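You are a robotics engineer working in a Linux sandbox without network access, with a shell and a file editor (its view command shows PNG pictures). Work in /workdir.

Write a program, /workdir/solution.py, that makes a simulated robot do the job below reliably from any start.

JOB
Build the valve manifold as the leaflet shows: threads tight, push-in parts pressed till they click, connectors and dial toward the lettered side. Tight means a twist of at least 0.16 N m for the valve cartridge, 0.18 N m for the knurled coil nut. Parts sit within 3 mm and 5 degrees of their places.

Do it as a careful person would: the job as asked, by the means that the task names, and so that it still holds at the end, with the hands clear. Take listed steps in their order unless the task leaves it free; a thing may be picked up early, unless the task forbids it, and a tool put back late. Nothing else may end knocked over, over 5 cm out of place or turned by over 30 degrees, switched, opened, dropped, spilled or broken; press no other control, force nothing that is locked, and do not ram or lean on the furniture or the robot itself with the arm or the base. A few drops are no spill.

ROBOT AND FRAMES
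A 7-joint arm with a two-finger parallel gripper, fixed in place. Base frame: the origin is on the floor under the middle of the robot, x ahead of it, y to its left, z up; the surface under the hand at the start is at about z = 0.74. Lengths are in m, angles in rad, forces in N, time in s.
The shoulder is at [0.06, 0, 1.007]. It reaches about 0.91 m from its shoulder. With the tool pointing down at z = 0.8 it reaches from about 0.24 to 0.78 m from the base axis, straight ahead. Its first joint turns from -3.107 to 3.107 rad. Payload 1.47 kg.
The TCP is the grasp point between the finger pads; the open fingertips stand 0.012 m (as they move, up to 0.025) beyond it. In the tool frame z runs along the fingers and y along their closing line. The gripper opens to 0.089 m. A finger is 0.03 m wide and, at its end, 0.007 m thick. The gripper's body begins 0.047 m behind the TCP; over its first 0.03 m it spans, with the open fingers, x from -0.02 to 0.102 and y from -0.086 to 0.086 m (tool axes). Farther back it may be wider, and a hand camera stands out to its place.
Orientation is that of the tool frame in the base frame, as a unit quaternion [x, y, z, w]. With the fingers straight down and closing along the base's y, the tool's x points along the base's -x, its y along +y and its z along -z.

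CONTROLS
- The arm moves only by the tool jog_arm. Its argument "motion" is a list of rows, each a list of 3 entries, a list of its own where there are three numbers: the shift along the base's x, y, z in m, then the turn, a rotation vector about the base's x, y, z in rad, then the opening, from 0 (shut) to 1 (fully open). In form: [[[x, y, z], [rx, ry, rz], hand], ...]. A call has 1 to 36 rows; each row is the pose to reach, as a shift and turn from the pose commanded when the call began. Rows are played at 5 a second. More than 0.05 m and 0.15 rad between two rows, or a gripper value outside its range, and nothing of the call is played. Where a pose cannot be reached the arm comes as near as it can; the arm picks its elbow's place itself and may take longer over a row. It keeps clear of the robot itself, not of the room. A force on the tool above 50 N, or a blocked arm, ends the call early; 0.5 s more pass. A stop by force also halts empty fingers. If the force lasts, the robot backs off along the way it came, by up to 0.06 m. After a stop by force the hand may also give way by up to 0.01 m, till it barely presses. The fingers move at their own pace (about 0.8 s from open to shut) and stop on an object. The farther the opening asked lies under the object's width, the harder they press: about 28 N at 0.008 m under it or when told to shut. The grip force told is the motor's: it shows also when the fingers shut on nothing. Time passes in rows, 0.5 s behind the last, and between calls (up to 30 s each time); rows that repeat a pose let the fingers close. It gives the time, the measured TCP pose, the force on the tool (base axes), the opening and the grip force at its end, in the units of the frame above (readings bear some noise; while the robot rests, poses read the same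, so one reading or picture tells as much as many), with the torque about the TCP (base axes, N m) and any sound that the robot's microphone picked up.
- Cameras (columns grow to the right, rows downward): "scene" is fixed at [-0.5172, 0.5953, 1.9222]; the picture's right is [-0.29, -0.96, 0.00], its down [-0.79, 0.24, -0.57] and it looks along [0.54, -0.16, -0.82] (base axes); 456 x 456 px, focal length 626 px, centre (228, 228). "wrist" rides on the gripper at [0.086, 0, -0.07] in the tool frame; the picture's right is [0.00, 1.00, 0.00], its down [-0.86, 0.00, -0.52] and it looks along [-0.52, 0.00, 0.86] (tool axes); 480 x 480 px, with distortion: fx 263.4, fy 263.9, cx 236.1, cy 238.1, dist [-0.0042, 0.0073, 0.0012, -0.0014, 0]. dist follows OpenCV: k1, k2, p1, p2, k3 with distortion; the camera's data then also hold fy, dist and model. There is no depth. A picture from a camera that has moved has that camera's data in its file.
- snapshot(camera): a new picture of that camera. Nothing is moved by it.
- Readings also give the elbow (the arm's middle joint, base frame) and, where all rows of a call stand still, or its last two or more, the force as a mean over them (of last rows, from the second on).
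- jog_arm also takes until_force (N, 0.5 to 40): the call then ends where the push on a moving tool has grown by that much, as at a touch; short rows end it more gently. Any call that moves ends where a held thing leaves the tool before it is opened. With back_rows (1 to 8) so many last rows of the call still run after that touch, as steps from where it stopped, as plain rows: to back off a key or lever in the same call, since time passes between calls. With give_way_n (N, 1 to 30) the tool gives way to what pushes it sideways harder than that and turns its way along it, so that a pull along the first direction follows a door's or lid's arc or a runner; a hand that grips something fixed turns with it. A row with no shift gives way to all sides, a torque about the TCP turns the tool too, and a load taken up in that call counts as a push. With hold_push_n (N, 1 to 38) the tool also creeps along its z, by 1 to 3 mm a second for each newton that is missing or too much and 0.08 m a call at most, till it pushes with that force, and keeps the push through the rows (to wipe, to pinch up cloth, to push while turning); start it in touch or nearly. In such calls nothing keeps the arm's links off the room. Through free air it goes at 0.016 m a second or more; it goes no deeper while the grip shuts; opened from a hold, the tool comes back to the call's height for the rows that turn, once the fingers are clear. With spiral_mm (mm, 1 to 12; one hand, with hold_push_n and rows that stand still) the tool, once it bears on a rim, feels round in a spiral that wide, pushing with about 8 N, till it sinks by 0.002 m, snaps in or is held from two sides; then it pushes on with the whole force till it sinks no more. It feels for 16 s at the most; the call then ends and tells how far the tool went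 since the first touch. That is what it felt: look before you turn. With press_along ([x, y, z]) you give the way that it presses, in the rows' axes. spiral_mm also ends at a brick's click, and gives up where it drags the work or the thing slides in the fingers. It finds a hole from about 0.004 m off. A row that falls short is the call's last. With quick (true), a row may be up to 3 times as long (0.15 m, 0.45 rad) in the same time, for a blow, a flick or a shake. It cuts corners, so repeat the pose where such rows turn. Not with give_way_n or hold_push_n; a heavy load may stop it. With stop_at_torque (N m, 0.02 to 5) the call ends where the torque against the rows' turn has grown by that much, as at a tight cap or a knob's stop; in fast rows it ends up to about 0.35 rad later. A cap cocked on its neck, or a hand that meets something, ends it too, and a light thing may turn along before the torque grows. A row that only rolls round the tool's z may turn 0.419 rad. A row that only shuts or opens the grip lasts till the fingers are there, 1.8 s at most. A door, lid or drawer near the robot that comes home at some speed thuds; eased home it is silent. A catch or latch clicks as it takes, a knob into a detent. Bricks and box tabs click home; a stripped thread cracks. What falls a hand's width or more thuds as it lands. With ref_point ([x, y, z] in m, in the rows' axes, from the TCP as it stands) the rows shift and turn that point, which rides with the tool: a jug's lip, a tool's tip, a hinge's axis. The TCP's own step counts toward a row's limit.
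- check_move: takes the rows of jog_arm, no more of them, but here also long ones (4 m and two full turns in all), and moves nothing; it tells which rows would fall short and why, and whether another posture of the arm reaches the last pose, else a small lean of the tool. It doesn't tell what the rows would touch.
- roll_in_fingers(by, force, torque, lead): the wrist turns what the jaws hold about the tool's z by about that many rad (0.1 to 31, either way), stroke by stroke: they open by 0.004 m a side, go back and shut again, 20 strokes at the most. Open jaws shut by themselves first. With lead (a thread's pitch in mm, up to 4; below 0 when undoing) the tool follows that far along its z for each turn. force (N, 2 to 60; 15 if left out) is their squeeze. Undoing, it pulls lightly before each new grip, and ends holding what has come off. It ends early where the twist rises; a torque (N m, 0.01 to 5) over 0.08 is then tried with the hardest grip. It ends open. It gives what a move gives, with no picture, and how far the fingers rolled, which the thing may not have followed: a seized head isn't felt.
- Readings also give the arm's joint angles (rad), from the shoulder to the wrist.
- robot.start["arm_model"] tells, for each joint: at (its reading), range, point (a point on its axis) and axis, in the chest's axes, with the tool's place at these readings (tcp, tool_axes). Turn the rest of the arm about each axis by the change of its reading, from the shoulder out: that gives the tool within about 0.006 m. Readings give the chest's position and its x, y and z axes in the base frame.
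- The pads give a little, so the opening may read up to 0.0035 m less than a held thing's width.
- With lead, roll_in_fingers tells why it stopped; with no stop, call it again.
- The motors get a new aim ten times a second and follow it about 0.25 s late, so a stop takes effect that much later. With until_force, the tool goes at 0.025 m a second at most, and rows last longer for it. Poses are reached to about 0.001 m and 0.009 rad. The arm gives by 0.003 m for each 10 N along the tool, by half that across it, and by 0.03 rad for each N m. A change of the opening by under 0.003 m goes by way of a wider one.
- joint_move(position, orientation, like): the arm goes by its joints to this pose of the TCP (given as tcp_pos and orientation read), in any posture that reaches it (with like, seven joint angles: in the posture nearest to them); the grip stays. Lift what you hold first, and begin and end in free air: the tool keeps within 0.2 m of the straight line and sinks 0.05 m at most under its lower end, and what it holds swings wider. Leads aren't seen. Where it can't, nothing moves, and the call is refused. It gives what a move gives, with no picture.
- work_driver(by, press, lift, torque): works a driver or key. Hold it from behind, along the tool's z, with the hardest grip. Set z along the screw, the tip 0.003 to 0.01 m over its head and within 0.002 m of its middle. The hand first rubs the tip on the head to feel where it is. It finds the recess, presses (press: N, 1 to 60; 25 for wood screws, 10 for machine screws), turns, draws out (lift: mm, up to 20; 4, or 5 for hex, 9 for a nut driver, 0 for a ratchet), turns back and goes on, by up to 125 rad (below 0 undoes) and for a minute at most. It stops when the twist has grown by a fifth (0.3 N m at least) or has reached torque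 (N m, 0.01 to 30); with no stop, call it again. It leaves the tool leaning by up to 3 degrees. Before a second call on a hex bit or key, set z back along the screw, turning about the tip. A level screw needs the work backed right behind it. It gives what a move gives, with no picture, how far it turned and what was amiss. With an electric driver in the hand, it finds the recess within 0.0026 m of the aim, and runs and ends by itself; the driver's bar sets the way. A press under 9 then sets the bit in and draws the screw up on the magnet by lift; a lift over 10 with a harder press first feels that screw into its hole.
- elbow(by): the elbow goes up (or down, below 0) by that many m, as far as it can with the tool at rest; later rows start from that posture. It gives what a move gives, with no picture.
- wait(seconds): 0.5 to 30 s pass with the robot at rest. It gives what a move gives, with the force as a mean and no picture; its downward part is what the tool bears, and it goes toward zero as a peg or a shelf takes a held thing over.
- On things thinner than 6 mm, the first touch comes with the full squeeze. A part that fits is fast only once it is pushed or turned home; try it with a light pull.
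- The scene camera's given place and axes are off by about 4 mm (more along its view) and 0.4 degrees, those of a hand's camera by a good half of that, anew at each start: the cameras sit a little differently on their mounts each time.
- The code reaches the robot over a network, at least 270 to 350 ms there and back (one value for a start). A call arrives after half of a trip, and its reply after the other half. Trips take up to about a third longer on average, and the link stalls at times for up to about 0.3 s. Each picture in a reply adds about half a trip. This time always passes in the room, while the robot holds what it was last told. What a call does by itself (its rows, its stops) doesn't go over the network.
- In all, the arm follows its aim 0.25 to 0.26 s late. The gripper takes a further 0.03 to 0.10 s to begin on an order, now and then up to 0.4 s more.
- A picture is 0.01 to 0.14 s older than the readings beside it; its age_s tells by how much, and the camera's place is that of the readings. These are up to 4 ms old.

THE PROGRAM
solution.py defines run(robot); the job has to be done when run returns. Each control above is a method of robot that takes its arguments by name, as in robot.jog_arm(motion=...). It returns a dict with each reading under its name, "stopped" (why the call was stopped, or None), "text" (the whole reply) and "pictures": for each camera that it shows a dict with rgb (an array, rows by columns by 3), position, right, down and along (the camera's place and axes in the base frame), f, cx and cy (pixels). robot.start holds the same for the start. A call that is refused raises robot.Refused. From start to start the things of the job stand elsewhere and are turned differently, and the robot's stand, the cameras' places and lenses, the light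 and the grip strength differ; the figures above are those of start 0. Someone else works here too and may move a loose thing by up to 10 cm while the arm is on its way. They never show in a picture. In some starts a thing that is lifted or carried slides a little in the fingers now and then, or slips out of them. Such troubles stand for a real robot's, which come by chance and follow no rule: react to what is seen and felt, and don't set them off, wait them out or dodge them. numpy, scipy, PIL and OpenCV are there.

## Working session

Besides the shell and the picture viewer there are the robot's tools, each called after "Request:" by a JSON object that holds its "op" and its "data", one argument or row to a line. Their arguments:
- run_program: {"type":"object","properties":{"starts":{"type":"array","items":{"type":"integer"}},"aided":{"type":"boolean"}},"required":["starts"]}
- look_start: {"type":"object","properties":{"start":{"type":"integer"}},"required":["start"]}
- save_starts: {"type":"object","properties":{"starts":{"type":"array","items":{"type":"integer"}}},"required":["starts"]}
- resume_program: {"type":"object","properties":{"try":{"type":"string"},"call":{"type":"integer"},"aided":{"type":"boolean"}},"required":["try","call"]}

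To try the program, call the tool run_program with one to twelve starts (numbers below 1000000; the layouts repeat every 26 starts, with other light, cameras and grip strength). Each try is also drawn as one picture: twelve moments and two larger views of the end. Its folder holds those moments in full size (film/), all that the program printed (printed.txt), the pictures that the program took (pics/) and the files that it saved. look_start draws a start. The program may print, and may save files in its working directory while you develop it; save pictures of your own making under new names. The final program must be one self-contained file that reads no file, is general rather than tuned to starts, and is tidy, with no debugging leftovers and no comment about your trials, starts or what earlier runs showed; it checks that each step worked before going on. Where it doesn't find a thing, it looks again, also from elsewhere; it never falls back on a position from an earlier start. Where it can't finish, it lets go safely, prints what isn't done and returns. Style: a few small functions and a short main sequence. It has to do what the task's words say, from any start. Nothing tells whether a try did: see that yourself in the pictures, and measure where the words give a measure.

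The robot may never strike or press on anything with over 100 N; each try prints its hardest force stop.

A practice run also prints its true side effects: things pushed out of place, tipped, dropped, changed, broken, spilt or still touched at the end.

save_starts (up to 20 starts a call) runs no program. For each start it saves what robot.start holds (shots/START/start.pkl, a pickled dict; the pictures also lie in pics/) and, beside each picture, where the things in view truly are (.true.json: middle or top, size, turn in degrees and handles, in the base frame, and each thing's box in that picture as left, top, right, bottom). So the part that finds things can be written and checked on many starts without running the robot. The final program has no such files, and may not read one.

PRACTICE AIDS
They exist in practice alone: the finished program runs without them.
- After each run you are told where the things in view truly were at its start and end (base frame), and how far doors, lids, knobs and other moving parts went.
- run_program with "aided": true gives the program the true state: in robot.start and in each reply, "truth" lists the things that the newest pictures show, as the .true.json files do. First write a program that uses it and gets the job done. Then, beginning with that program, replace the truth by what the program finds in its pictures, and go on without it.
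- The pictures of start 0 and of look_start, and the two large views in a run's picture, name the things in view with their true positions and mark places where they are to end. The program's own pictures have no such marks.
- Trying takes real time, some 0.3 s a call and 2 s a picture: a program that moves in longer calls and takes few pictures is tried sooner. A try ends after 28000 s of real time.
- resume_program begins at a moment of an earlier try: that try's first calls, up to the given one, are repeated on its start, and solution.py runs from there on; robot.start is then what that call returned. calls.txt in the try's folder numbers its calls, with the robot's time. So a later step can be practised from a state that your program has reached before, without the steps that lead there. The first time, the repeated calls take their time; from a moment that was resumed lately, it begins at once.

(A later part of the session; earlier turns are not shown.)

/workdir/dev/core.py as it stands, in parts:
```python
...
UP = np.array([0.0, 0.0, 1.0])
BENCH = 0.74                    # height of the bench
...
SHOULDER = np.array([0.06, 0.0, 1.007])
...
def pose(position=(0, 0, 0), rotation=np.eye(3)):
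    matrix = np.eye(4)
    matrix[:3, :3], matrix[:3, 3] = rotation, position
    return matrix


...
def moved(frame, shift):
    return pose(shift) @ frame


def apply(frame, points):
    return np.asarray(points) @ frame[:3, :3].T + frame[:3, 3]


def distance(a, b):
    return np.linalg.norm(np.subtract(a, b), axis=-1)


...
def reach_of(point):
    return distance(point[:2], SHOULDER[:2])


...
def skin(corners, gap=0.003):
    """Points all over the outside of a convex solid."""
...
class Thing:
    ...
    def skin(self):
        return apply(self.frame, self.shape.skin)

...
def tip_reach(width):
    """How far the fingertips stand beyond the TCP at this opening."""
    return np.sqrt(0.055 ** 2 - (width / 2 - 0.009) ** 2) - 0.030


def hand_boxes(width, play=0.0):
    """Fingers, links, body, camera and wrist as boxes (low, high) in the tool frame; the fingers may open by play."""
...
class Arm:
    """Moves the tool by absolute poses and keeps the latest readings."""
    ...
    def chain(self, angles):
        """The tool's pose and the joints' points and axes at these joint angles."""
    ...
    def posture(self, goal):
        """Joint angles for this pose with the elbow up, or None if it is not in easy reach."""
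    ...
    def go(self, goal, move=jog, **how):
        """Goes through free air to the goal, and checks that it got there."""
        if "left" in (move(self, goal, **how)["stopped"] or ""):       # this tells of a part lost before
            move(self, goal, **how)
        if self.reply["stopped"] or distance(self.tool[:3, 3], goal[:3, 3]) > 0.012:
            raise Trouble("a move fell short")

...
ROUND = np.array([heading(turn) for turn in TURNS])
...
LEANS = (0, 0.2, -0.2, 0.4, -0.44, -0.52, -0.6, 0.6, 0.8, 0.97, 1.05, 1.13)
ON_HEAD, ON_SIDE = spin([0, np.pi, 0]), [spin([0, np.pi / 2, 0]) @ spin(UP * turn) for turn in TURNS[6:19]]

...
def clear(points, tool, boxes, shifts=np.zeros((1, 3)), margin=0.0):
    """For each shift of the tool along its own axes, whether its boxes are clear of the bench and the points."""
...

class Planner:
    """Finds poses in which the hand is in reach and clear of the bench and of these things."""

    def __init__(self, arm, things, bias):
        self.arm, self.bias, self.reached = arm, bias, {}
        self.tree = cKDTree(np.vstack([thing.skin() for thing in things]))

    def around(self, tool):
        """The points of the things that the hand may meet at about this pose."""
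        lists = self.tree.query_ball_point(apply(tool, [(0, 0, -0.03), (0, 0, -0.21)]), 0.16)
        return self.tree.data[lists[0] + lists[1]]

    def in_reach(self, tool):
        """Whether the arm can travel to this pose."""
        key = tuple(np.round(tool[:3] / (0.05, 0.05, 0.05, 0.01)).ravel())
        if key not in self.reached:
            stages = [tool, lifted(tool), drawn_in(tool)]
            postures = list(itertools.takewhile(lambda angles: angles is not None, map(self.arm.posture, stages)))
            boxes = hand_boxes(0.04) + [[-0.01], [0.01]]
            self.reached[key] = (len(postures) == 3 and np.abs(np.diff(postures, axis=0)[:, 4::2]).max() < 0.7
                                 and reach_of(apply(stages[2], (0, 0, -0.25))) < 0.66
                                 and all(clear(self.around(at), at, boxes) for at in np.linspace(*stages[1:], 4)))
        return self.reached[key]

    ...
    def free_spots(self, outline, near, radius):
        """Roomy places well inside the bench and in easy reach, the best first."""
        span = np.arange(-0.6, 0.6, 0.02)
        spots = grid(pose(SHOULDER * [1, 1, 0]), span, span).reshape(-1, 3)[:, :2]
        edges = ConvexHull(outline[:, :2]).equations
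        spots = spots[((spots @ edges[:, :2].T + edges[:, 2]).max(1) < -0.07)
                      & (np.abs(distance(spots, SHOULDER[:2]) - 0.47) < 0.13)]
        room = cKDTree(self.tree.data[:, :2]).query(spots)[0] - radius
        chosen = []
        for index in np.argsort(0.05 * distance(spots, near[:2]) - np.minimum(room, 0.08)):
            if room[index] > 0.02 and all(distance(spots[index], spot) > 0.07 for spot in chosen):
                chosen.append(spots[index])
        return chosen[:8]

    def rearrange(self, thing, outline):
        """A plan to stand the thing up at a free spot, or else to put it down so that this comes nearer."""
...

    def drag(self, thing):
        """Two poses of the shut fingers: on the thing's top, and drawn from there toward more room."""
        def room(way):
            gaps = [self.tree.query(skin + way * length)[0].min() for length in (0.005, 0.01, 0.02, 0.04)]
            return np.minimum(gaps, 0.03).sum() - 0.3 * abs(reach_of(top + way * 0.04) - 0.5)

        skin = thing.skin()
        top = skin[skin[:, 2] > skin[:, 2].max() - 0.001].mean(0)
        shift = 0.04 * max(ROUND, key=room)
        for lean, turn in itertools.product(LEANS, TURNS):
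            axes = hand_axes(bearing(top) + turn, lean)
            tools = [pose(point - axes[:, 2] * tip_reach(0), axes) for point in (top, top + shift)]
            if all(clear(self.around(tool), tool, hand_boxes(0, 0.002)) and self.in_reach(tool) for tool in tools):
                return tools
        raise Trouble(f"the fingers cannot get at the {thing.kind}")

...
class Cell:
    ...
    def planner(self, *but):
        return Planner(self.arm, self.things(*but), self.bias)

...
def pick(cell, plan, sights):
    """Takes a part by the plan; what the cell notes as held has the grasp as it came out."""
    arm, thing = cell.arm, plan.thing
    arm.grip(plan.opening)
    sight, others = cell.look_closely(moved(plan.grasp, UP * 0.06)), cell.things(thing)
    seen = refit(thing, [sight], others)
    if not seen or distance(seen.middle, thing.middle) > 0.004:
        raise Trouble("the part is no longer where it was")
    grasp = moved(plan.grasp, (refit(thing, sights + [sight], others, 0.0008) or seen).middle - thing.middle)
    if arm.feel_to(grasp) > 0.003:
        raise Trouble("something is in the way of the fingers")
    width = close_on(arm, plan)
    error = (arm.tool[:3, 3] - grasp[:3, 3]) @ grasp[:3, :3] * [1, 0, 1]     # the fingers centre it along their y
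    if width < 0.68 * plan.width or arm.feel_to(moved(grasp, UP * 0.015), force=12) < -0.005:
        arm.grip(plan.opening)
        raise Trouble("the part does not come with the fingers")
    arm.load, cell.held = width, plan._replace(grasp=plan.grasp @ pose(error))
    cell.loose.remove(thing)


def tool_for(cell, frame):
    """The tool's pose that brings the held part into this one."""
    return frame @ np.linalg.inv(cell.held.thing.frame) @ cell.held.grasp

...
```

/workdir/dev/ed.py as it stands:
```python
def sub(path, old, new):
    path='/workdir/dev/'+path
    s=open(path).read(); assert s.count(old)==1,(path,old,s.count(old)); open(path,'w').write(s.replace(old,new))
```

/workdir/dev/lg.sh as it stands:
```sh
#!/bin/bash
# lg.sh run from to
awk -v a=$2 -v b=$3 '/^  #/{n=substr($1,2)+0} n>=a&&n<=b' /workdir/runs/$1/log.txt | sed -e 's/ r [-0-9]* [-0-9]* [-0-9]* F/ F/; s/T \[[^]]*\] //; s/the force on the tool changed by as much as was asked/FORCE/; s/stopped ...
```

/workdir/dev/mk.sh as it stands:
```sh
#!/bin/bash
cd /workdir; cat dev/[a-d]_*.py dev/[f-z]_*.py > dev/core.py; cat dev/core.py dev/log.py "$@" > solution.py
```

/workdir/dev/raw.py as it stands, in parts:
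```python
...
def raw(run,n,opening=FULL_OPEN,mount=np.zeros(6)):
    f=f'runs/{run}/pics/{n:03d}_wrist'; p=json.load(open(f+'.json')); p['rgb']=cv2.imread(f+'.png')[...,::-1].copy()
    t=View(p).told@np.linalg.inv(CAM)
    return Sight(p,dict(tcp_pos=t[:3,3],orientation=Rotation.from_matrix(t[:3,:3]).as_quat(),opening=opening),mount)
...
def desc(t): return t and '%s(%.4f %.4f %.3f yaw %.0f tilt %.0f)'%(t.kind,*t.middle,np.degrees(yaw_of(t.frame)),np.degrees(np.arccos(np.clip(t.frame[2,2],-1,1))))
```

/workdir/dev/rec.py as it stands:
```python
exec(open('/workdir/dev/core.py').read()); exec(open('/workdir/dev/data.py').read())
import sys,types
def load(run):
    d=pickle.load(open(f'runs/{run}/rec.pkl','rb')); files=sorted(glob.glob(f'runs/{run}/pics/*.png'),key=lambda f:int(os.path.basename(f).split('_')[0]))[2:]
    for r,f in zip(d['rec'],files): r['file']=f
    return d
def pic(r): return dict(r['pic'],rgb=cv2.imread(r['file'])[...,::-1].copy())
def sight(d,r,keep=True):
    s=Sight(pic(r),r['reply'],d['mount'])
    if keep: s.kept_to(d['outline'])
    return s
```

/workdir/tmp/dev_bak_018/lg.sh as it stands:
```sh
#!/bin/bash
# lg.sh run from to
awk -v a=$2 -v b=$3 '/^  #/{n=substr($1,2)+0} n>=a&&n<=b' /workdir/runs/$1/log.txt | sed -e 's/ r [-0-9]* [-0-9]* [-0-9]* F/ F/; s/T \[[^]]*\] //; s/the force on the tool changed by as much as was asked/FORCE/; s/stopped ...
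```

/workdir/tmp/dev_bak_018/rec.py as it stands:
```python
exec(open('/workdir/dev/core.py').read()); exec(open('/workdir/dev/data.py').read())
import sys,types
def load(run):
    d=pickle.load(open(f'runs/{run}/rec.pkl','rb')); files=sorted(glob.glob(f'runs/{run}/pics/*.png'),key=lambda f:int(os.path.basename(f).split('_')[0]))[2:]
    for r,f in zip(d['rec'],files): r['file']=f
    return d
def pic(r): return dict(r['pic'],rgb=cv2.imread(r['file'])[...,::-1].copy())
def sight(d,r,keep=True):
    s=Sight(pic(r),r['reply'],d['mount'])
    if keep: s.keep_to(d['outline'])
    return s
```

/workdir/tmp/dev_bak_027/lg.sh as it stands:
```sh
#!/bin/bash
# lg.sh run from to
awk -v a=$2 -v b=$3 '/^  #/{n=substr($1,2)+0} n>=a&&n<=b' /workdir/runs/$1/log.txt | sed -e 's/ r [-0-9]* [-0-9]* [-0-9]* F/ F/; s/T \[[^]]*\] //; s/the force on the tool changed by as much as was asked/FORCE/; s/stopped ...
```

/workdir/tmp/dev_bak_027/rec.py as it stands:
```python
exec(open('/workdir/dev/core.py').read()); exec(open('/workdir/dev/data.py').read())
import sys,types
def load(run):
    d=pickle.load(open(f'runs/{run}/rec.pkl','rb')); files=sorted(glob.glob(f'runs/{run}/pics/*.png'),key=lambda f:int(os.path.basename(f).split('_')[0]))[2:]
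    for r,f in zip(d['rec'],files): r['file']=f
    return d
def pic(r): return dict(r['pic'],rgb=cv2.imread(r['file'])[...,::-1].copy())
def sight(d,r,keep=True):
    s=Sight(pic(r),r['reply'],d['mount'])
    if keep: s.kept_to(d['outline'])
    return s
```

```bash
cd /workdir; grep "^  #180 " runs/030_start184/log.txt; n=$(grep -m1 "hardest press" runs/023_start132/log.txt | awk '{print substr($1,2)}'); dev/lg.sh 023_start132 $((n-4)) $((n)) 400; grep "SURVEY" runs/023_start132/log.txt; grep -h "leant\|blocked" runs/*/log.txt | cut -c1-330
cat > dev/t43.py <<'EOF'
exec(open('/workdir/dev/raw.py').read())
run='030_start184'; d=load(run); R={r['n']:r for r in d['rec']}
r=R[171]; things=[Thing(k,f) for k,f in r['things']]
class Rb: start=dict(arm_model=d['model'],**r['reply'])
arm=Arm(Rb)
for t in things: print(desc(t))
c=min(things,key=lambda t:distance(t.middle[:2],(.56,-.2))); P=Planner(arm,[t for t in things if t is not c],0)
plan=P.rearrange(c,d['outline']); tool=plan.goal@np.linalg.inv(c.frame)@plan.grasp
print(desc(Thing('cartridge',plan.goal)),tool); a=arm.posture(tool); print(a,arm.chain(a)[1])
print(d['outline'][::len(d['outline'])//50][:1], d['outline'][ConvexHull(d['outline'][:,:2]).vertices])
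EOF
python dev/t43.py; grep -n " 4[34][0-9]\.[0-9]" runs/030_start184/calls.txt | head; ls runs/030_start184/film
```

```text
  #180  449.1 jog<feel_to<put_down<make_ready [0.5857, -0.2551, 0.7951] e 3.2 -3.5 27.3 r -9 -13 1 F [-0.5, -0.2, -1.4] T [0.04, 0.05, 0.0] w 0.0301 27.7 stopped in row 13: the arm was blocked (hand on something outside) {'the wrist leant on something, up to 54 N': '', 'hardest press of base, trunk or arm so far': '53 N'}
  #174  431.1 bend<go<swing<travel [0.6204, -0.189, 0.9443] e -0.5 -0.3 -0.5 F [-0.2, 0.0, 0.2] w 0.0301 27.7  
  #175  433.7 bend<go<swing<travel [0.6283, -0.2094, 0.9554] e 0.3 -0.5 -0.1 F [-0.4, 0.4, -1.1] w 0.0301 27.9  
  #176  435.6 bend<go<swing<travel [0.564, -0.271, 0.9663] e 0.2 0.3 0.2 F [0.0, 0.0, -2.3] w 0.0301 27.8  
  #177  437.5 travel [0.5636, -0.2725, 0.8289] e -0.2 -1.2 -0.1 F [0.1, 0.0, -1.1] w 0.0301 27.8  
  #178  441.2 feel_to<put_down<make_ready [0.5654, -0.2721, 0.7773] e 1.6 -0.8 9.3 F [-0.8, 0.6, -0.9] w 0.0301 27.9 row 13: the arm was blocked (hand on something outside) {'the wrist leant on something, up to 53 N': '', 'hardest press of base, trunk or arm so far': '51 N'}
SURVEY cpu 31 [ 0.3 -0.1 -1.4 -1.  -2.4 -3.3] block(0.4844 0.0299 0.761 yaw -90 tilt 0) leaflet(0.7733 0.0682 0.876 yaw -88 tilt 0) rack(0.4545 0.3254 0.752 yaw 90 tilt 0)
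  #222  570.4 jog<go<through<travel [0.6197, 0.163, 0.8694] e 7.9 4.4 17.8 r 8 -29 1 F [0.4, -0.2, 1.5] T [-0.03, 0.04, 0.01] w 0.0256 26.1 stopped in row 2: the arm was blocked {'stops so far': 1}
  #420 1018.0 jog<go<through<travel [0.3132, 0.4686, 0.8688] e 5.8 7.7 16.9 r 25 -17 1 F [0.1, -0.6, 0.8] T [-0.01, 0.02, 0.0] w 0.0255 27.2 stopped in row 2: the arm was blocked {'stops so far': 1}
  #271  709.5 jog<go<through<travel [0.3596, 0.4466, 0.8708] e 3.2 7.0 19.3 r 23 -17 -3 F [-1.1, -0.8, 2.3] T [-0.05, 0.03, -0.02] w 0.0255 28.1 stopped in row 2: the arm was blocked {'stops so far': '2, the hardest at 52 N'}
  #178  441.2 jog<feel_to<put_down<make_ready [0.5654, -0.2721, 0.7773] e 1.6 -0.8 9.3 r -5 -10 2 F [-0.8, 0.6, -0.9] T [0.0, 0.01, -0.02] w 0.0301 27.9 stopped in row 13: the arm was blocked (hand on something outside) {'the wrist leant on something, up to 53 N': '', 'hardest press of base, trunk or arm so far': '51 N'}
  #179  442.4 jog<grip<put_down<make_ready [0.5656, -0.2721, 0.7778] e 0.2 0.0 0.5 r -1 -3 -0 F [0.23, 0.14, -0.38] T [-0.02, -0.03, 0.0] w 0.0449 0.0  {'the wrist leant on something, up to 13 N': '', 'hardest press of base, trunk or arm so far': '51 N'}
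  #180  444.2 jog<go<rise<put_down [0.5659, -0.2712, 0.8356] e 0.5 0.9 -1.7 r 0 0 0 F [-0.1, 0.1, 0.0] T [-0.02, 0.0, -0.02] w 0.0449 0.2  {'the wrist leant on something, up to 13 N': '', 'hardest press of base, trunk or arm so far': '51 N'}
  #180  449.1 jog<feel_to<put_down<make_ready [0.5857, -0.2551, 0.7951] e 3.2 -3.5 27.3 r -9 -13 1 F [-0.5, -0.2, -1.4] T [0.04, 0.05, 0.0] w 0.0301 27.7 stopped in row 13: the arm was blocked (hand on something outside) {'the wrist leant on something, up to 54 N': '', 'hardest press of base, trunk or arm so far': '53 N'}
block(0.4854 0.0309 0.761 yaw -90 tilt 0)
leaflet(0.7751 0.0678 0.876 yaw -87 tilt 0)
rack(0.4554 0.3265 0.752 yaw 90 tilt 0)
coil(0.3757 -0.0934 0.760 yaw -15 tilt 0)
coil(0.6038 0.0004 0.760 yaw -52 tilt 0)
connector(0.4274 -0.1709 0.757 yaw 164 tilt 0)
stopper(0.3545 0.1492 0.751 yaw 71 tilt 0)
connector(0.3752 -0.1636 0.757 yaw 26 tilt 0)
gauge(0.5520 0.4330 0.773 yaw -86 tilt 0)
nut(0.4516 -0.2931 0.747 yaw 90 tilt 0)
bung(0.3147 0.3237 0.752 yaw 121 tilt 0)
stopper(0.3645 0.5057 0.751 yaw 4 tilt 0)
nut(0.3291 -0.2493 0.747 yaw 68 tilt 0)
bung(0.3513 0.4702 0.752 yaw -5 tilt 0)
stopper(0.6079 0.2858 0.751 yaw -11 tilt 0)
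poppet(0.5748 0.3620 0.751 yaw 33 tilt 0)
poppet(0.6218 0.1870 0.751 yaw 72 tilt 0)
cartridge(0.5614 -0.2003 0.751 yaw -21 tilt 99)
cartridge(0.5135 0.1088 0.804 yaw 15 tilt 0)
cartridge(0.6000 -0.2600 0.778 yaw 64 tilt 0) [[ 0.386 -0.434  0.814  0.584]
 [-0.186 -0.901 -0.392 -0.252]
 [ 0.904  0.    -0.429  0.768]
 [ 0.     0.     0.     1.   ]]
[-0.449  0.891  0.     2.288  0.    -1.165  0.   ] [[ 0.06   0.     1.007]
 [ 0.06   0.     1.007]
 [ 0.265 -0.099  1.191]
 [ 0.295 -0.113  1.15 ]
 [ 0.353 -0.141  0.805]
 [ 0.353 -0.141  0.805]
 [ 0.462 -0.193  0.832]]
[[0.259 0.418 0.74 ]] [[ 0.259  0.418  0.74 ]
 [ 0.259 -0.527  0.74 ]
 [ 0.262 -0.563  0.74 ]
 [ 0.265 -0.566  0.74 ]
 [ 0.865 -0.566  0.74 ]
 [ 0.916 -0.563  0.74 ]
 [ 0.937 -0.56   0.74 ]
 [ 0.943 -0.533  0.74 ]
 [ 0.943 -0.341  0.74 ]
 [ 0.847  0.289  0.74 ]
 [ 0.844  0.298  0.74 ]
 [ 0.748  0.499  0.74 ]
 [ 0.718  0.559  0.74 ]
 [ 0.649  0.625  0.74 ]
 [ 0.262  0.625  0.74 ]]
172:172 432.7 s jog_arm
173:173 434.1 s jog_arm
174:174 435.8 s jog_arm
175:175 437.6 s jog_arm
176:176 439.3 s joint_move
177:177 441.0 s joint_move
178:178 442.9 s joint_move
179:179 444.8 s jog_arm
180:180 449.1 s jog_arm
00_0s.png
01_33s.png
02_104s.png
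03_168s.png
04_238s.png
05_411s.png
06_575s.png
07_818s.png
08_1066s.png
09_1337s.png
10_1650s.png
11_1844s.png
```

View /workdir/tmp/a.png

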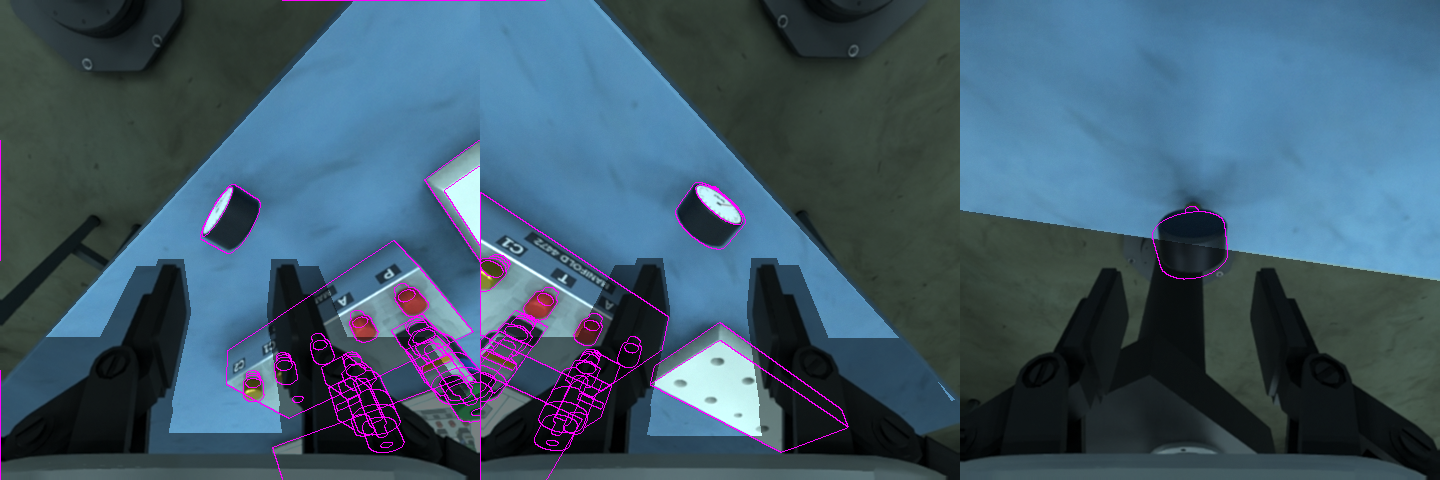

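```bash
cd /workdir; grep -l "arm was blocked" runs/*/log.txt; cat dev/t28.py; cat > dev/t44.py <<'EOF'
exec(open('/workdir/dev/raw.py').read())
out=[]
for f in sorted(glob.glob('runs/0[123]*/rec.pkl')):
    d=pickle.load(open(f,'rb'))
    class Rb: start=dict(arm_model=d['model'],**d['rec'][0]['reply'])
    arm=Arm(Rb)
    for r in d['rec']:
        if 'pick' in r['who'] and r.get('things'):
            p=arm.chain(np.array(r['reply']['joint angles']))[1][5]-UP*.06
            if p[2]<.9:
                T=cKDTree(np.vstack([Thing(k,fr).skin() for k,fr in r['things']]))
                out.append((round(p[2]-BENCH,3),round(T.query(p)[0],3),f.split('/')[1],r['n']))
print(sorted(out)[:12]); print(sorted(out,key=lambda o:o[1])[:12])
print(np.array(d['model']['point']),np.array(d['model']['axis']),d['model']['at'],d['model']['tcp'])
EOF
python dev/t44.py
```

```text
runs/017_start109/log.txt
runs/017_start110/log.txt
runs/017_start112/log.txt
runs/023_start132/log.txt
runs/030_start184/log.txt
__name__='x'; exec(open('/workdir/dev/t24.py').read())
c=world('026_start143',420)
base=[t for t in c.loose if distance(t.middle,[.5,-.22,.75])>.03]
rng=np.random.default_rng(0)
for kind in sys.argv[1:]:
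 for ri,rest in list(enumerate(SHAPES[kind].rests+[spin([0,np.pi,0])]*(kind=="nut")))[1:]:
  for xy in ((.5018,-.2216),(.4,.5))*(3 if kind=="coil" else 1):
    c.loose=[t for t in base if distance(t.middle[:2],xy)>.1]; c.furniture=[t for t in c.furniture if t.kind!='rack']
    p=resting(kind,rest,*xy,rng.uniform(0,6.3)); out=[]; t=time.time()
    for i in range(5):
        plan=c.planner().rearrange(p,c.outline)
        out.append(plan and 'w %.1f lean %.2f -> %.0f'%(1000*plan.width,np.arcsin(plan.grasp[2,0]),plan.goal[2,2]))
        if not plan: break
        p=Thing(kind,plan.goal); p=resting(kind,p.frame[:3,:3],*p.middle[:2],0)
        if p.upright: break
    print(kind,ri,xy,out,round(time.time()-t,1),flush=True)Traceback (most recent call last):
  File "/workdir/dev/t44.py", line 5, in <module>
    class Rb: start=dict(arm_model=d['model'],**d['rec'][0]['reply'])
  File "/workdir/dev/t44.py", line 5, in Rb
    class Rb: start=dict(arm_model=d['model'],**d['rec'][0]['reply'])
                    ~~~~^^^^^^^^^^^^^^^^^^^^^^^^^^^^^^^^^^^^^^^^^^^^^
TypeError: dict() got multiple values for keyword argument 'arm_model'
```

View /workdir/runs/030_start184/film.png

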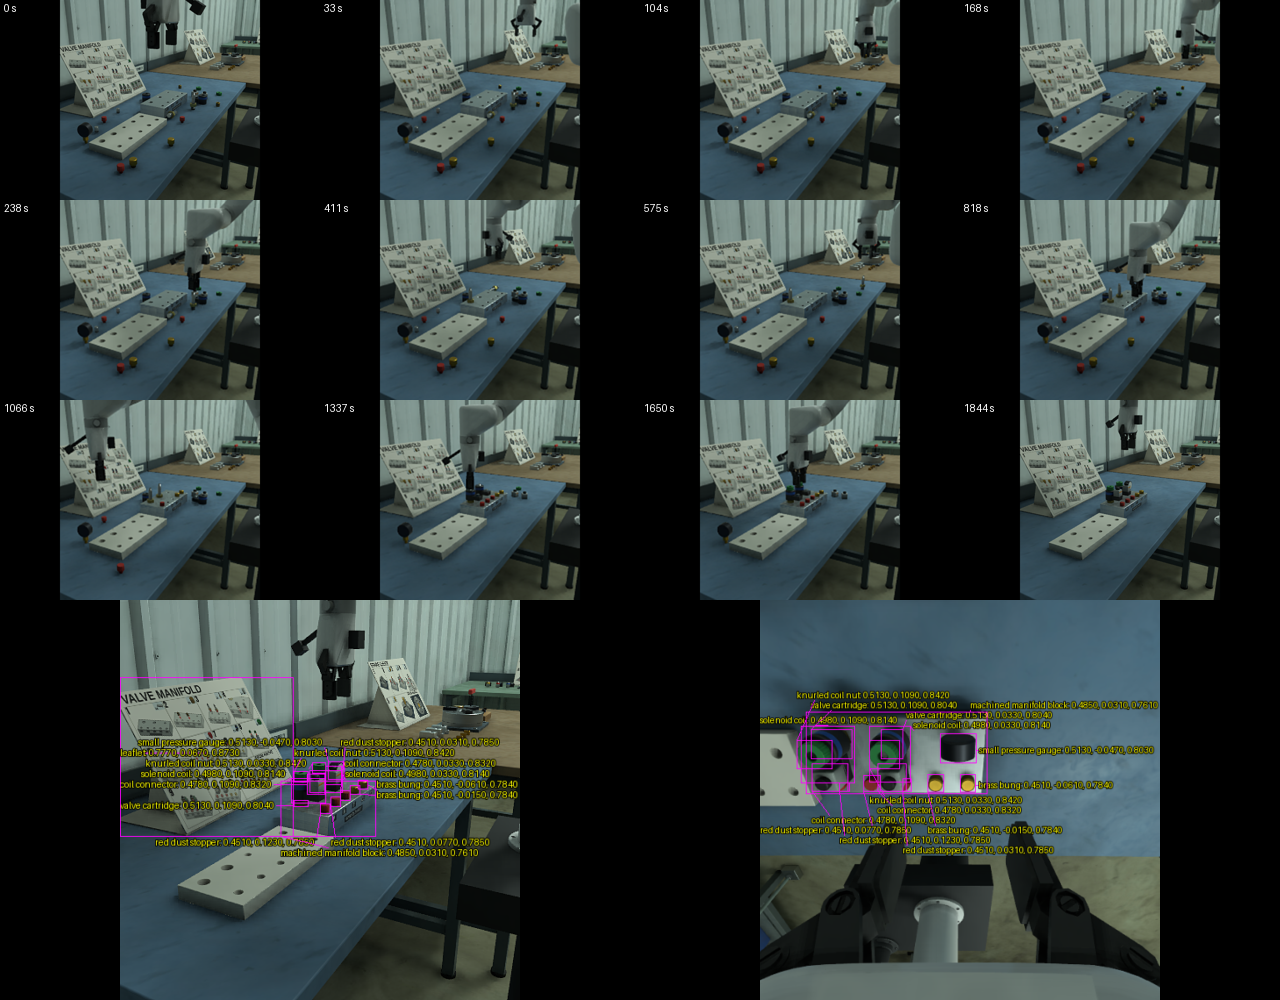

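```bash
cd /workdir; sed -i "s/start=dict(arm_model=d\['model'\],\*\*d\['rec'\]\[0\]\['reply'\])/start=dict(d['rec'][0]['reply'],arm_model=d['model'])/" dev/t44.py; python dev/t44.py; cat dev/t24.py
```

```text
[(np.float64(0.063), 0.213, '028_start155', 326), (np.float64(0.083), 0.08, '027_start149', 1796), (np.float64(0.084), 0.13, '027_start148', 245), (np.float64(0.085), 0.062, '027_start150', 1225), (np.float64(0.085), 0.073, '027_start147', 422), (np.float64(0.086), 0.138, '027_start148', 2129)]
[(np.float64(0.085), 0.062, '027_start150', 1225), (np.float64(0.085), 0.073, '027_start147', 422), (np.float64(0.083), 0.08, '027_start149', 1796), (np.float64(0.084), 0.13, '027_start148', 245), (np.float64(0.086), 0.138, '027_start148', 2129), (np.float64(0.063), 0.213, '028_start155', 326)]
[[0.06  0.    0.   ]
 [0.06  0.    0.   ]
 [0.063 0.015 0.293]
 [0.071 0.067 0.29 ]
 [0.128 0.411 0.333]
 [0.128 0.411 0.333]
 [0.141 0.486 0.236]] [[ 0.     0.     1.   ]
 [-0.982  0.188  0.   ]
 [ 0.01   0.053  0.999]
 [-0.987  0.163  0.001]
 [ 0.162  0.982 -0.099]
 [-0.987  0.163 -0.   ]
 [ 0.     0.    -1.   ]] [1.38213, 0.05376, 0.02478, 1.616, -0.0014, 1.47166, -1.73468] [0.1408, 0.486, 0.0863]
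exec(open('/workdir/dev/rec.py').read())
np.set_printoptions(precision=3,suppress=True,linewidth=200)
import time
def world(run,n):
    d=load(run); r=[r for r in d['rec'] if r['n']<=n][-1]; T=[Thing(*t) for t in r['things']]
    cell=Cell(Arm(types.SimpleNamespace(start=dict(r['reply'],arm_model=d['model'])))); cell.outline=d['outline']; cell.mount=d['mount']
    cell.furniture=[t for t in T if t.kind in FURNITURE]; cell.block=cell.furniture[0]; cell.loose=[t for t in T if t.kind not in FURNITURE]
    return cell
if __name__=='__main__':
    c=world('018_start115',285)
    for p in c.loose:
        if p.kind=='cartridge':
            t=time.time(); plan=c.planner(p).rearrange(p,c.outline); print(p.middle,plan and (plan.width,plan.opening,np.arcsin(plan.grasp[2,0]),plan.goal[2,2]),time.time()-t)
            t=time.time(); a,b=c.planner(p).drag(p); print(a[:3,3],(b-a)[:3,3],a[:3,2],time.time()-t)
```

```bash
cd /workdir; cp -r dev tmp/dev_bak_030; python dev/t28.py strainer poppet cartridge bung stopper coil nut connector gauge > tmp/t28_before.txt 2>&1 &
sleep 5; python - <<'EOF'
exec(open('/workdir/dev/ed.py').read())
sub('f_plan.py','''                                 and reach_of(apply(stages[2], (0, 0, -0.25))) < 0.66
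''','''                                 and reach_of(apply(stages[2], (0, 0, -0.25))) < 0.66 and self.wrist_clear(postures[0])
''')
sub('f_plan.py','''    def in_reach(self, tool):''','''    def wrist_clear(self, angles):
        """The wrist's middle joint stands out from the hand, and hangs low where the hand leans."""
        joint = self.arm.chain(angles)[1][5]
        return joint[2] > BENCH + 0.07 and self.tree.query(joint)[0] > 0.085

    def in_reach(self, tool):''')
sub('f_plan.py','''        edges = ConvexHull(outline[:, :2]).equations
        spots = spots[((spots @ edges[:, :2].T + edges[:, 2]).max(1) < -0.07)
                      & (np.abs(distance(spots, SHOULDER[:2]) - 0.47) < 0.13)]
        room = cKDTree(self.tree.data[:, :2]).query(spots)[0] - radius
        chosen = []
        for index in np.argsort(0.05 * distance(spots, near[:2]) - np.minimum(room, 0.08)):
''','''        spots = spots[(inland(outline, spots) > 0.07) & (np.abs(distance(spots, SHOULDER[:2]) - 0.47) < 0.13)]
        room = cKDTree(self.tree.data[:, :2]).query(spots)[0] - radius
        merit = np.minimum(room, 0.08) + 0.3 * inland(outline, spots) - 0.05 * distance(spots, near[:2])
        chosen = []
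        for index in np.argsort(-merit):
''')
sub('f_plan.py','''class Planner:''','''def inland(outline, points):
    """How far the points lie inside the bench's edge, up to a safe way."""
    edges = ConvexHull(outline[:, :2]).equations
    return np.minimum(-(points[..., :2] @ edges[:, :2].T + edges[:, 2]).max(-1), SAFE_INLAND)


class Planner:''')
sub('f_plan.py','''ON_HEAD, ON_SIDE =''','''SAFE_INLAND = 0.17              # what falls so far from the bench's edge stays on the bench
ON_HEAD, ON_SIDE =''')
sub('f_plan.py','''    def drag(self, thing):
        """Two poses of the shut fingers: on the thing's top, and drawn from there toward more room."""
''','''    def way_inland(self, plan, tool, outline):
        """Poses that take a part just lifted away from the bench's edge, passing clear over all on the way."""
        load = apply(np.linalg.inv(plan.grasp), plan.thing.skin())
        boxes = np.vstack([hand_boxes(plan.width), [(load.min(0), load.max(0))]]) + [[-0.012], [0.012]]
        shifts = ROUND * min(SAFE_INLAND - inland(outline, tool[:3, 3]), 0.13)
        gains = inland(outline, tool[:3, 3] + shifts) - inland(outline, tool[:3, 3])
        for rise, index in itertools.product((0.01, 0.03, 0.05, 0.07), np.argsort(-gains)[:5]):
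            way = np.linspace(moved(tool, UP * rise), moved(tool, UP * rise + shifts[index]), 6)
            if gains[index] > 0.015 and all(clear(self.around(at), at, boxes) and self.in_reach(at) for at in way):
                return way[0], way[-1]
        return ()

    def drag(self, thing):
        """Two poses of the shut fingers: their lowest edge on the thing's top, and drawn on toward more room."""
''')
sub('f_plan.py','''            tools = [pose(point - axes[:, 2] * tip_reach(0), axes) for point in (top, top + shift)]
''','''            tools = [pose(point - axes @ (-0.013 * np.sign(lean), 0, tip_reach(0)), axes) for point in (top, top + shift)]
''')
sub('h_job.py','''    if not seen or distance(seen.middle, thing.middle) > 0.004:''','''    if not seen or distance(seen.middle, thing.middle) > 0.003 + thing.shape.radius / 12:''')
sub('h_job.py','''    cell.loose.remove(thing)


def tool_for''','''    cell.loose.remove(thing)
    for tool in cell.planner().way_inland(plan, arm.aim, cell.outline):
        arm.go(tool)


def tool_for''')
EOF
wait; dev/mk.sh; awk 'length>120' dev/core.py; python dev/t28.py strainer poppet cartridge bung stopper coil nut connector gauge > tmp/t28_after.txt 2>&1; paste -d'\n' tmp/t28_before.txt tmp/t28_after.txt | cut -c1-200
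```

```text
            tools = [pose(point - axes @ (-0.013 * np.sign(lean), 0, tip_reach(0)), axes) for point in (top, top + shift)]
strainer 1 (0.5018, -0.2216) ['w 16.4 lean 1.05 -> 1'] 0.4
strainer 1 (0.5018, -0.2216) ['w 16.4 lean 1.05 -> 1'] 0.2
strainer 1 (0.4, 0.5) ['w 16.4 lean 0.00 -> 0', 'w 16.4 lean 1.05 -> 1'] 2.9
strainer 1 (0.4, 0.5) ['w 16.4 lean 0.00 -> 0', 'w 16.4 lean 1.05 -> 1'] 2.9
poppet 1 (0.5018, -0.2216) ['w 13.6 lean 0.00 -> 0', 'w 13.6 lean 0.97 -> 1'] 1.7
poppet 1 (0.5018, -0.2216) ['w 13.6 lean 0.00 -> 0', 'w 13.6 lean 0.97 -> 1'] 2.2
poppet 1 (0.4, 0.5) ['w 13.6 lean 0.00 -> 0', 'w 13.6 lean 0.97 -> 1'] 2.1
poppet 1 (0.4, 0.5) ['w 13.6 lean 0.00 -> 0', 'w 13.6 lean 0.97 -> 1'] 2.0
poppet 2 (0.5018, -0.2216) ['w 13.6 lean -0.44 -> 0', 'w 13.6 lean 0.00 -> 0', 'w 13.6 lean 0.97 -> 1'] 4.1
poppet 2 (0.5018, -0.2216) ['w 13.6 lean -0.44 -> 0', 'w 13.6 lean 0.00 -> 0', 'w 13.6 lean 0.97 -> 1'] 4.2
poppet 2 (0.4, 0.5) ['w 13.6 lean -0.44 -> 0', 'w 13.6 lean 0.00 -> 0', 'w 13.6 lean 0.97 -> 1'] 3.3
poppet 2 (0.4, 0.5) ['w 13.6 lean -0.44 -> 0', 'w 13.6 lean 0.00 -> 0', 'w 13.6 lean 0.97 -> 1'] 3.1
cartridge 1 (0.5018, -0.2216) ['w 30.0 lean -0.60 -> 1'] 0.3
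cartridge 1 (0.5018, -0.2216) ['w 30.0 lean -0.60 -> 1'] 0.4
cartridge 1 (0.4, 0.5) ['w 30.0 lean 1.05 -> 1'] 0.2
cartridge 1 (0.4, 0.5) ['w 30.0 lean 1.05 -> 1'] 0.3
bung 1 (0.5018, -0.2216) ['w 20.8 lean -0.44 -> 1'] 0.2
bung 1 (0.5018, -0.2216) ['w 20.8 lean -0.44 -> 1'] 0.3
bung 1 (0.4, 0.5) ['w 20.8 lean -0.44 -> 1'] 0.2
bung 1 (0.4, 0.5) ['w 20.8 lean -0.44 -> 1'] 0.2
bung 2 (0.5018, -0.2216) ['w 15.5 lean -0.44 -> 0', 'w 20.8 lean 0.00 -> 0', 'w 20.8 lean -0.44 -> 1'] 3.9
bung 2 (0.5018, -0.2216) ['w 15.5 lean -0.44 -> 0', 'w 20.8 lean 0.00 -> 0', 'w 20.8 lean -0.44 -> 1'] 2.7
bung 2 (0.4, 0.5) ['w 15.5 lean -0.44 -> 0', 'w 20.8 lean -0.44 -> 1'] 1.4
bung 2 (0.4, 0.5) ['w 15.5 lean -0.44 -> 0', 'w 20.8 lean 0.00 -> 0', 'w 20.8 lean -0.44 -> 1'] 2.9
stopper 1 (0.5018, -0.2216) ['w 18.8 lean -0.44 -> 1'] 0.2
stopper 1 (0.5018, -0.2216) ['w 18.8 lean -0.44 -> 1'] 0.3
stopper 1 (0.4, 0.5) ['w 18.8 lean 0.00 -> 0', 'w 18.8 lean -0.44 -> 1'] 2.0
stopper 1 (0.4, 0.5) ['w 18.8 lean 0.00 -> 0', 'w 18.8 lean -0.44 -> 1'] 2.3
stopper 2 (0.5018, -0.2216) ['w 12.5 lean -0.44 -> 0', 'w 18.8 lean -0.44 -> 1'] 2.1
stopper 2 (0.5018, -0.2216) ['w 12.5 lean -0.44 -> 0', 'w 18.8 lean 0.00 -> 0', 'w 18.8 lean -0.44 -> 1'] 4.4
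stopper 2 (0.4, 0.5) ['w 12.5 lean -0.44 -> 0', 'w 18.8 lean 0.00 -> 0', 'w 18.8 lean -0.44 -> 1'] 2.6
stopper 2 (0.4, 0.5) ['w 12.5 lean -0.44 -> 0', 'w 18.8 lean 0.00 -> 0', 'w 18.8 lean -0.44 -> 1'] 2.9
coil 1 (0.5018, -0.2216) ['w 38.0 lean 0.00 -> -1', 'w 38.0 lean -0.44 -> 0', 'w 38.0 lean -0.44 -> 1'] 8.5
coil 1 (0.5018, -0.2216) ['w 38.0 lean 0.00 -> -1', 'w 38.0 lean 1.05 -> 0', 'w 38.0 lean 0.97 -> 1'] 9.8
coil 1 (0.4, 0.5) ['w 38.0 lean 0.00 -> -1', 'w 38.0 lean -0.44 -> 0', 'w 38.0 lean 0.00 -> 0', 'w 38.0 lean -0.44 -> 1'] 8.0
coil 1 (0.4, 0.5) ['w 38.0 lean 0.00 -> -1', 'w 38.0 lean -0.44 -> 0', 'w 38.0 lean -0.44 -> 1'] 5.6
coil 1 (0.5018, -0.2216) ['w 38.0 lean -0.44 -> 0', 'w 38.0 lean -0.44 -> 1'] 0.7
coil 1 (0.5018, -0.2216) ['w 38.0 lean -0.44 -> 0', 'w 38.0 lean -0.44 -> 1'] 1.0
coil 1 (0.4, 0.5) ['w 38.0 lean -0.44 -> 0', 'w 38.0 lean 0.00 -> 0', 'w 38.0 lean -0.44 -> 1'] 2.6
coil 1 (0.4, 0.5) ['w 38.0 lean -0.44 -> 0', 'w 38.0 lean -0.44 -> 1'] 0.7
coil 1 (0.5018, -0.2216) ['w 38.0 lean -0.44 -> 0', 'w 38.0 lean 0.00 -> 0', 'w 38.0 lean -0.44 -> 1'] 3.2
coil 1 (0.5018, -0.2216) ['w 38.0 lean -0.44 -> 0', 'w 38.0 lean -0.44 -> 1'] 0.8
coil 1 (0.4, 0.5) ['w 38.0 lean 0.00 -> -1', 'w 38.0 lean -0.44 -> 0', 'w 38.0 lean 0.00 -> 0', 'w 38.0 lean -0.44 -> 1'] 8.9
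coil 1 (0.4, 0.5) ['w 38.0 lean 0.00 -> -1', 'w 38.0 lean -0.44 -> 0', 'w 38.0 lean -0.44 -> 1'] 7.4
coil 2 (0.5018, -0.2216) ['w 38.0 lean 0.00 -> -1', 'w 38.0 lean -0.44 -> 0', 'w 38.0 lean 0.00 -> 0', 'w 38.0 lean -0.44 -> 1'] 9.2
coil 2 (0.5018, -0.2216) ['w 38.0 lean 0.00 -> -1', 'w 38.0 lean -0.44 -> 0', 'w 38.0 lean -0.44 -> 1'] 9.0
coil 2 (0.4, 0.5) ['w 38.0 lean 0.00 -> -1', 'w 38.0 lean -0.44 -> 0', 'w 38.0 lean 0.00 -> 0', 'w 38.0 lean -0.44 -> 1'] 7.5
coil 2 (0.4, 0.5) ['w 38.0 lean 0.00 -> -1', 'w 38.0 lean -0.44 -> 0', 'w 38.0 lean -0.44 -> 1'] 5.3
coil 2 (0.5018, -0.2216) ['w 38.0 lean 0.00 -> -1', 'w 38.0 lean -0.44 -> 0', 'w 38.0 lean 0.00 -> 0', 'w 38.0 lean -0.44 -> 1'] 6.4
coil 2 (0.5018, -0.2216) ['w 38.0 lean 0.00 -> -1', 'w 38.0 lean -0.44 -> 0', 'w 38.0 lean -0.44 -> 1'] 7.0
coil 2 (0.4, 0.5) ['w 38.0 lean 0.00 -> -1', 'w 38.0 lean -0.44 -> 0', 'w 38.0 lean 0.00 -> 0', 'w 38.0 lean -0.44 -> 1'] 6.7
coil 2 (0.4, 0.5) ['w 38.0 lean 0.00 -> -1', 'w 38.0 lean -0.44 -> 0', 'w 38.0 lean -0.44 -> 1'] 6.9
coil 2 (0.5018, -0.2216) ['w 38.0 lean 0.00 -> -1', 'w 38.0 lean -0.44 -> 0', 'w 38.0 lean -0.44 -> 1'] 6.9
coil 2 (0.5018, -0.2216) ['w 38.0 lean 0.00 -> -1', 'w 38.0 lean 0.97 -> 0', 'w 38.0 lean 0.97 -> 1'] 9.2
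coil 2 (0.4, 0.5) ['w 38.0 lean 0.00 -> -1', 'w 38.0 lean -0.44 -> 0', 'w 38.0 lean 0.00 -> 0', 'w 38.0 lean -0.44 -> 1'] 7.9
coil 2 (0.4, 0.5) ['w 38.0 lean 0.00 -> -1', 'w 38.0 lean -0.44 -> 0', 'w 38.0 lean -0.44 -> 1'] 6.9
coil 3 (0.5018, -0.2216) ['w 38.0 lean 0.80 -> 1'] 0.2
coil 3 (0.5018, -0.2216) ['w 38.0 lean 0.80 -> 1'] 0.2
coil 3 (0.4, 0.5) ['w 38.0 lean 0.97 -> 1'] 0.2
coil 3 (0.4, 0.5) ['w 38.0 lean 0.97 -> 1'] 0.2
coil 3 (0.5018, -0.2216) ['w 38.0 lean 0.80 -> 1'] 0.2
coil 3 (0.5018, -0.2216) ['w 38.0 lean 0.80 -> 1'] 0.2
coil 3 (0.4, 0.5) ['w 38.0 lean 0.80 -> 1'] 0.1
coil 3 (0.4, 0.5) ['w 38.0 lean 0.80 -> 1'] 0.2
coil 3 (0.5018, -0.2216) ['w 38.0 lean 0.80 -> 1'] 0.1
coil 3 (0.5018, -0.2216) ['w 38.0 lean 0.80 -> 1'] 0.2
coil 3 (0.4, 0.5) ['w 38.0 lean 0.97 -> 1'] 0.2
coil 3 (0.4, 0.5) ['w 38.0 lean 0.97 -> 1'] 0.1
coil 4 (0.5018, -0.2216) ['w 38.0 lean 0.97 -> 1'] 0.1
coil 4 (0.5018, -0.2216) ['w 38.0 lean 0.97 -> 1'] 0.1
coil 4 (0.4, 0.5) ['w 40.0 lean 0.00 -> 0', 'w 38.0 lean 0.80 -> 1'] 2.0
coil 4 (0.4, 0.5) ['w 40.0 lean 0.00 -> 0', 'w 38.0 lean 0.80 -> 1'] 1.6
coil 4 (0.5018, -0.2216) ['w 40.0 lean 0.00 -> 0', 'w 38.0 lean 0.80 -> 1'] 1.8
coil 4 (0.5018, -0.2216) ['w 40.0 lean 0.00 -> 0', 'w 38.0 lean 0.80 -> 1'] 1.6
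coil 4 (0.4, 0.5) ['w 38.0 lean 0.80 -> 1'] 0.1
coil 4 (0.4, 0.5) ['w 38.0 lean 0.80 -> 1'] 0.1
coil 4 (0.5018, -0.2216) ['w 38.0 lean -0.60 -> 1'] 0.4
coil 4 (0.5018, -0.2216) ['w 38.0 lean -0.60 -> 1'] 0.3
coil 4 (0.4, 0.5) ['w 38.0 lean -0.60 -> 1'] 0.3
coil 4 (0.4, 0.5) ['w 38.0 lean -0.60 -> 1'] 0.3
nut 1 (0.5018, -0.2216) ['w 28.0 lean -0.44 -> 1'] 0.2
nut 1 (0.5018, -0.2216) ['w 28.0 lean -0.44 -> 1'] 0.3
nut 1 (0.4, 0.5) ['w 28.0 lean 0.00 -> 0', 'w 28.0 lean -0.44 -> 1'] 3.8
nut 1 (0.4, 0.5) ['w 28.0 lean 0.00 -> 0', 'w 28.0 lean -0.44 -> 1'] 2.6
nut 2 (0.5018, -0.2216) ['w 28.0 lean 0.00 -> -1', 'w 28.0 lean 1.13 -> 0', 'w 28.0 lean 0.00 -> 0', 'w 28.0 lean -0.44 -> 1'] 23.9
nut 2 (0.5018, -0.2216) ['w 28.0 lean 0.00 -> -1', 'w 28.0 lean 1.13 -> 0', 'w 28.0 lean 0.00 -> 0', 'w 28.0 lean -0.44 -> 1'] 30.9
nut 2 (0.4, 0.5) ['w 28.0 lean 1.13 -> 0', 'w 28.0 lean 0.00 -> 0', 'w 28.0 lean -0.44 -> 1'] 2.8
nut 2 (0.4, 0.5) ['w 28.0 lean 1.13 -> 0', 'w 28.0 lean 0.00 -> 0', 'w 28.0 lean -0.44 -> 1'] 5.5
connector 1 (0.5018, -0.2216) ['w 26.0 lean 0.00 -> 0', 'w 26.0 lean -0.44 -> 1'] 1.8
connector 1 (0.5018, -0.2216) ['w 26.0 lean 0.00 -> 0', 'w 26.0 lean -0.44 -> 1'] 2.8
connector 1 (0.4, 0.5) ['w 26.0 lean -0.44 -> 1'] 0.2
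connector 1 (0.4, 0.5) ['w 26.0 lean -0.44 -> 1'] 0.3
connector 2 (0.5018, -0.2216) ['w 26.0 lean -0.44 -> 1'] 0.3
connector 2 (0.5018, -0.2216) ['w 26.0 lean -0.44 -> 1'] 0.4
connector 2 (0.4, 0.5) ['w 26.0 lean 0.00 -> 0', 'w 26.0 lean -0.44 -> 1'] 1.7
connector 2 (0.4, 0.5) ['w 26.0 lean 0.00 -> 0', 'w 26.0 lean -0.44 -> 1'] 2.6
connector 3 (0.5018, -0.2216) ['w 26.0 lean -0.44 -> 0', 'w 26.0 lean -0.44 -> 1'] 0.9
connector 3 (0.5018, -0.2216) ['w 26.0 lean -0.44 -> 0', 'w 26.0 lean 0.00 -> 0', 'w 26.0 lean -0.44 -> 1'] 4.0
connector 3 (0.4, 0.5) ['w 26.0 lean -0.44 -> 0', 'w 26.0 lean 0.00 -> 0', 'w 26.0 lean -0.44 -> 1'] 3.0
connector 3 (0.4, 0.5) ['w 26.0 lean -0.44 -> 0', 'w 26.0 lean 0.00 -> 0', 'w 26.0 lean -0.44 -> 1'] 3.7
gauge 1 (0.5018, -0.2216) ['w 42.0 lean -0.44 -> 1'] 0.2
gauge 1 (0.5018, -0.2216) ['w 42.0 lean -0.44 -> 1'] 0.2
gauge 1 (0.4, 0.5) ['w 42.0 lean 0.00 -> 0', 'w 42.0 lean -0.44 -> 1'] 1.6
gauge 1 (0.4, 0.5) ['w 42.0 lean 0.00 -> 0', 'w 42.0 lean -0.44 -> 1'] 2.3
gauge 2 (0.5018, -0.2216) ['w 42.0 lean -0.44 -> 1'] 0.2
gauge 2 (0.5018, -0.2216) ['w 42.0 lean -0.44 -> 1'] 0.2
gauge 2 (0.4, 0.5) ['w 42.0 lean 0.00 -> 0', 'w 42.0 lean -0.44 -> 1'] 1.4
gauge 2 (0.4, 0.5) ['w 42.0 lean 0.00 -> 0', 'w 42.0 lean -0.44 -> 1'] 2.1
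gauge 3 (0.5018, -0.2216) ['w 21.0 lean 0.20 -> 1'] 0.2
gauge 3 (0.5018, -0.2216) ['w 21.0 lean 0.20 -> 1'] 0.2
gauge 3 (0.4, 0.5) ['w 21.0 lean -0.20 -> 1'] 0.1
gauge 3 (0.4, 0.5) ['w 21.0 lean -0.20 -> 1'] 0.2
gauge 4 (0.5018, -0.2216) ['w 21.0 lean 0.20 -> 1'] 0.2
gauge 4 (0.5018, -0.2216) ['w 21.0 lean 0.20 -> 1'] 0.2
gauge 4 (0.4, 0.5) ['w 21.0 lean 0.20 -> 1'] 0.1
gauge 4 (0.4, 0.5) ['w 21.0 lean 0.20 -> 1'] 0.5
```

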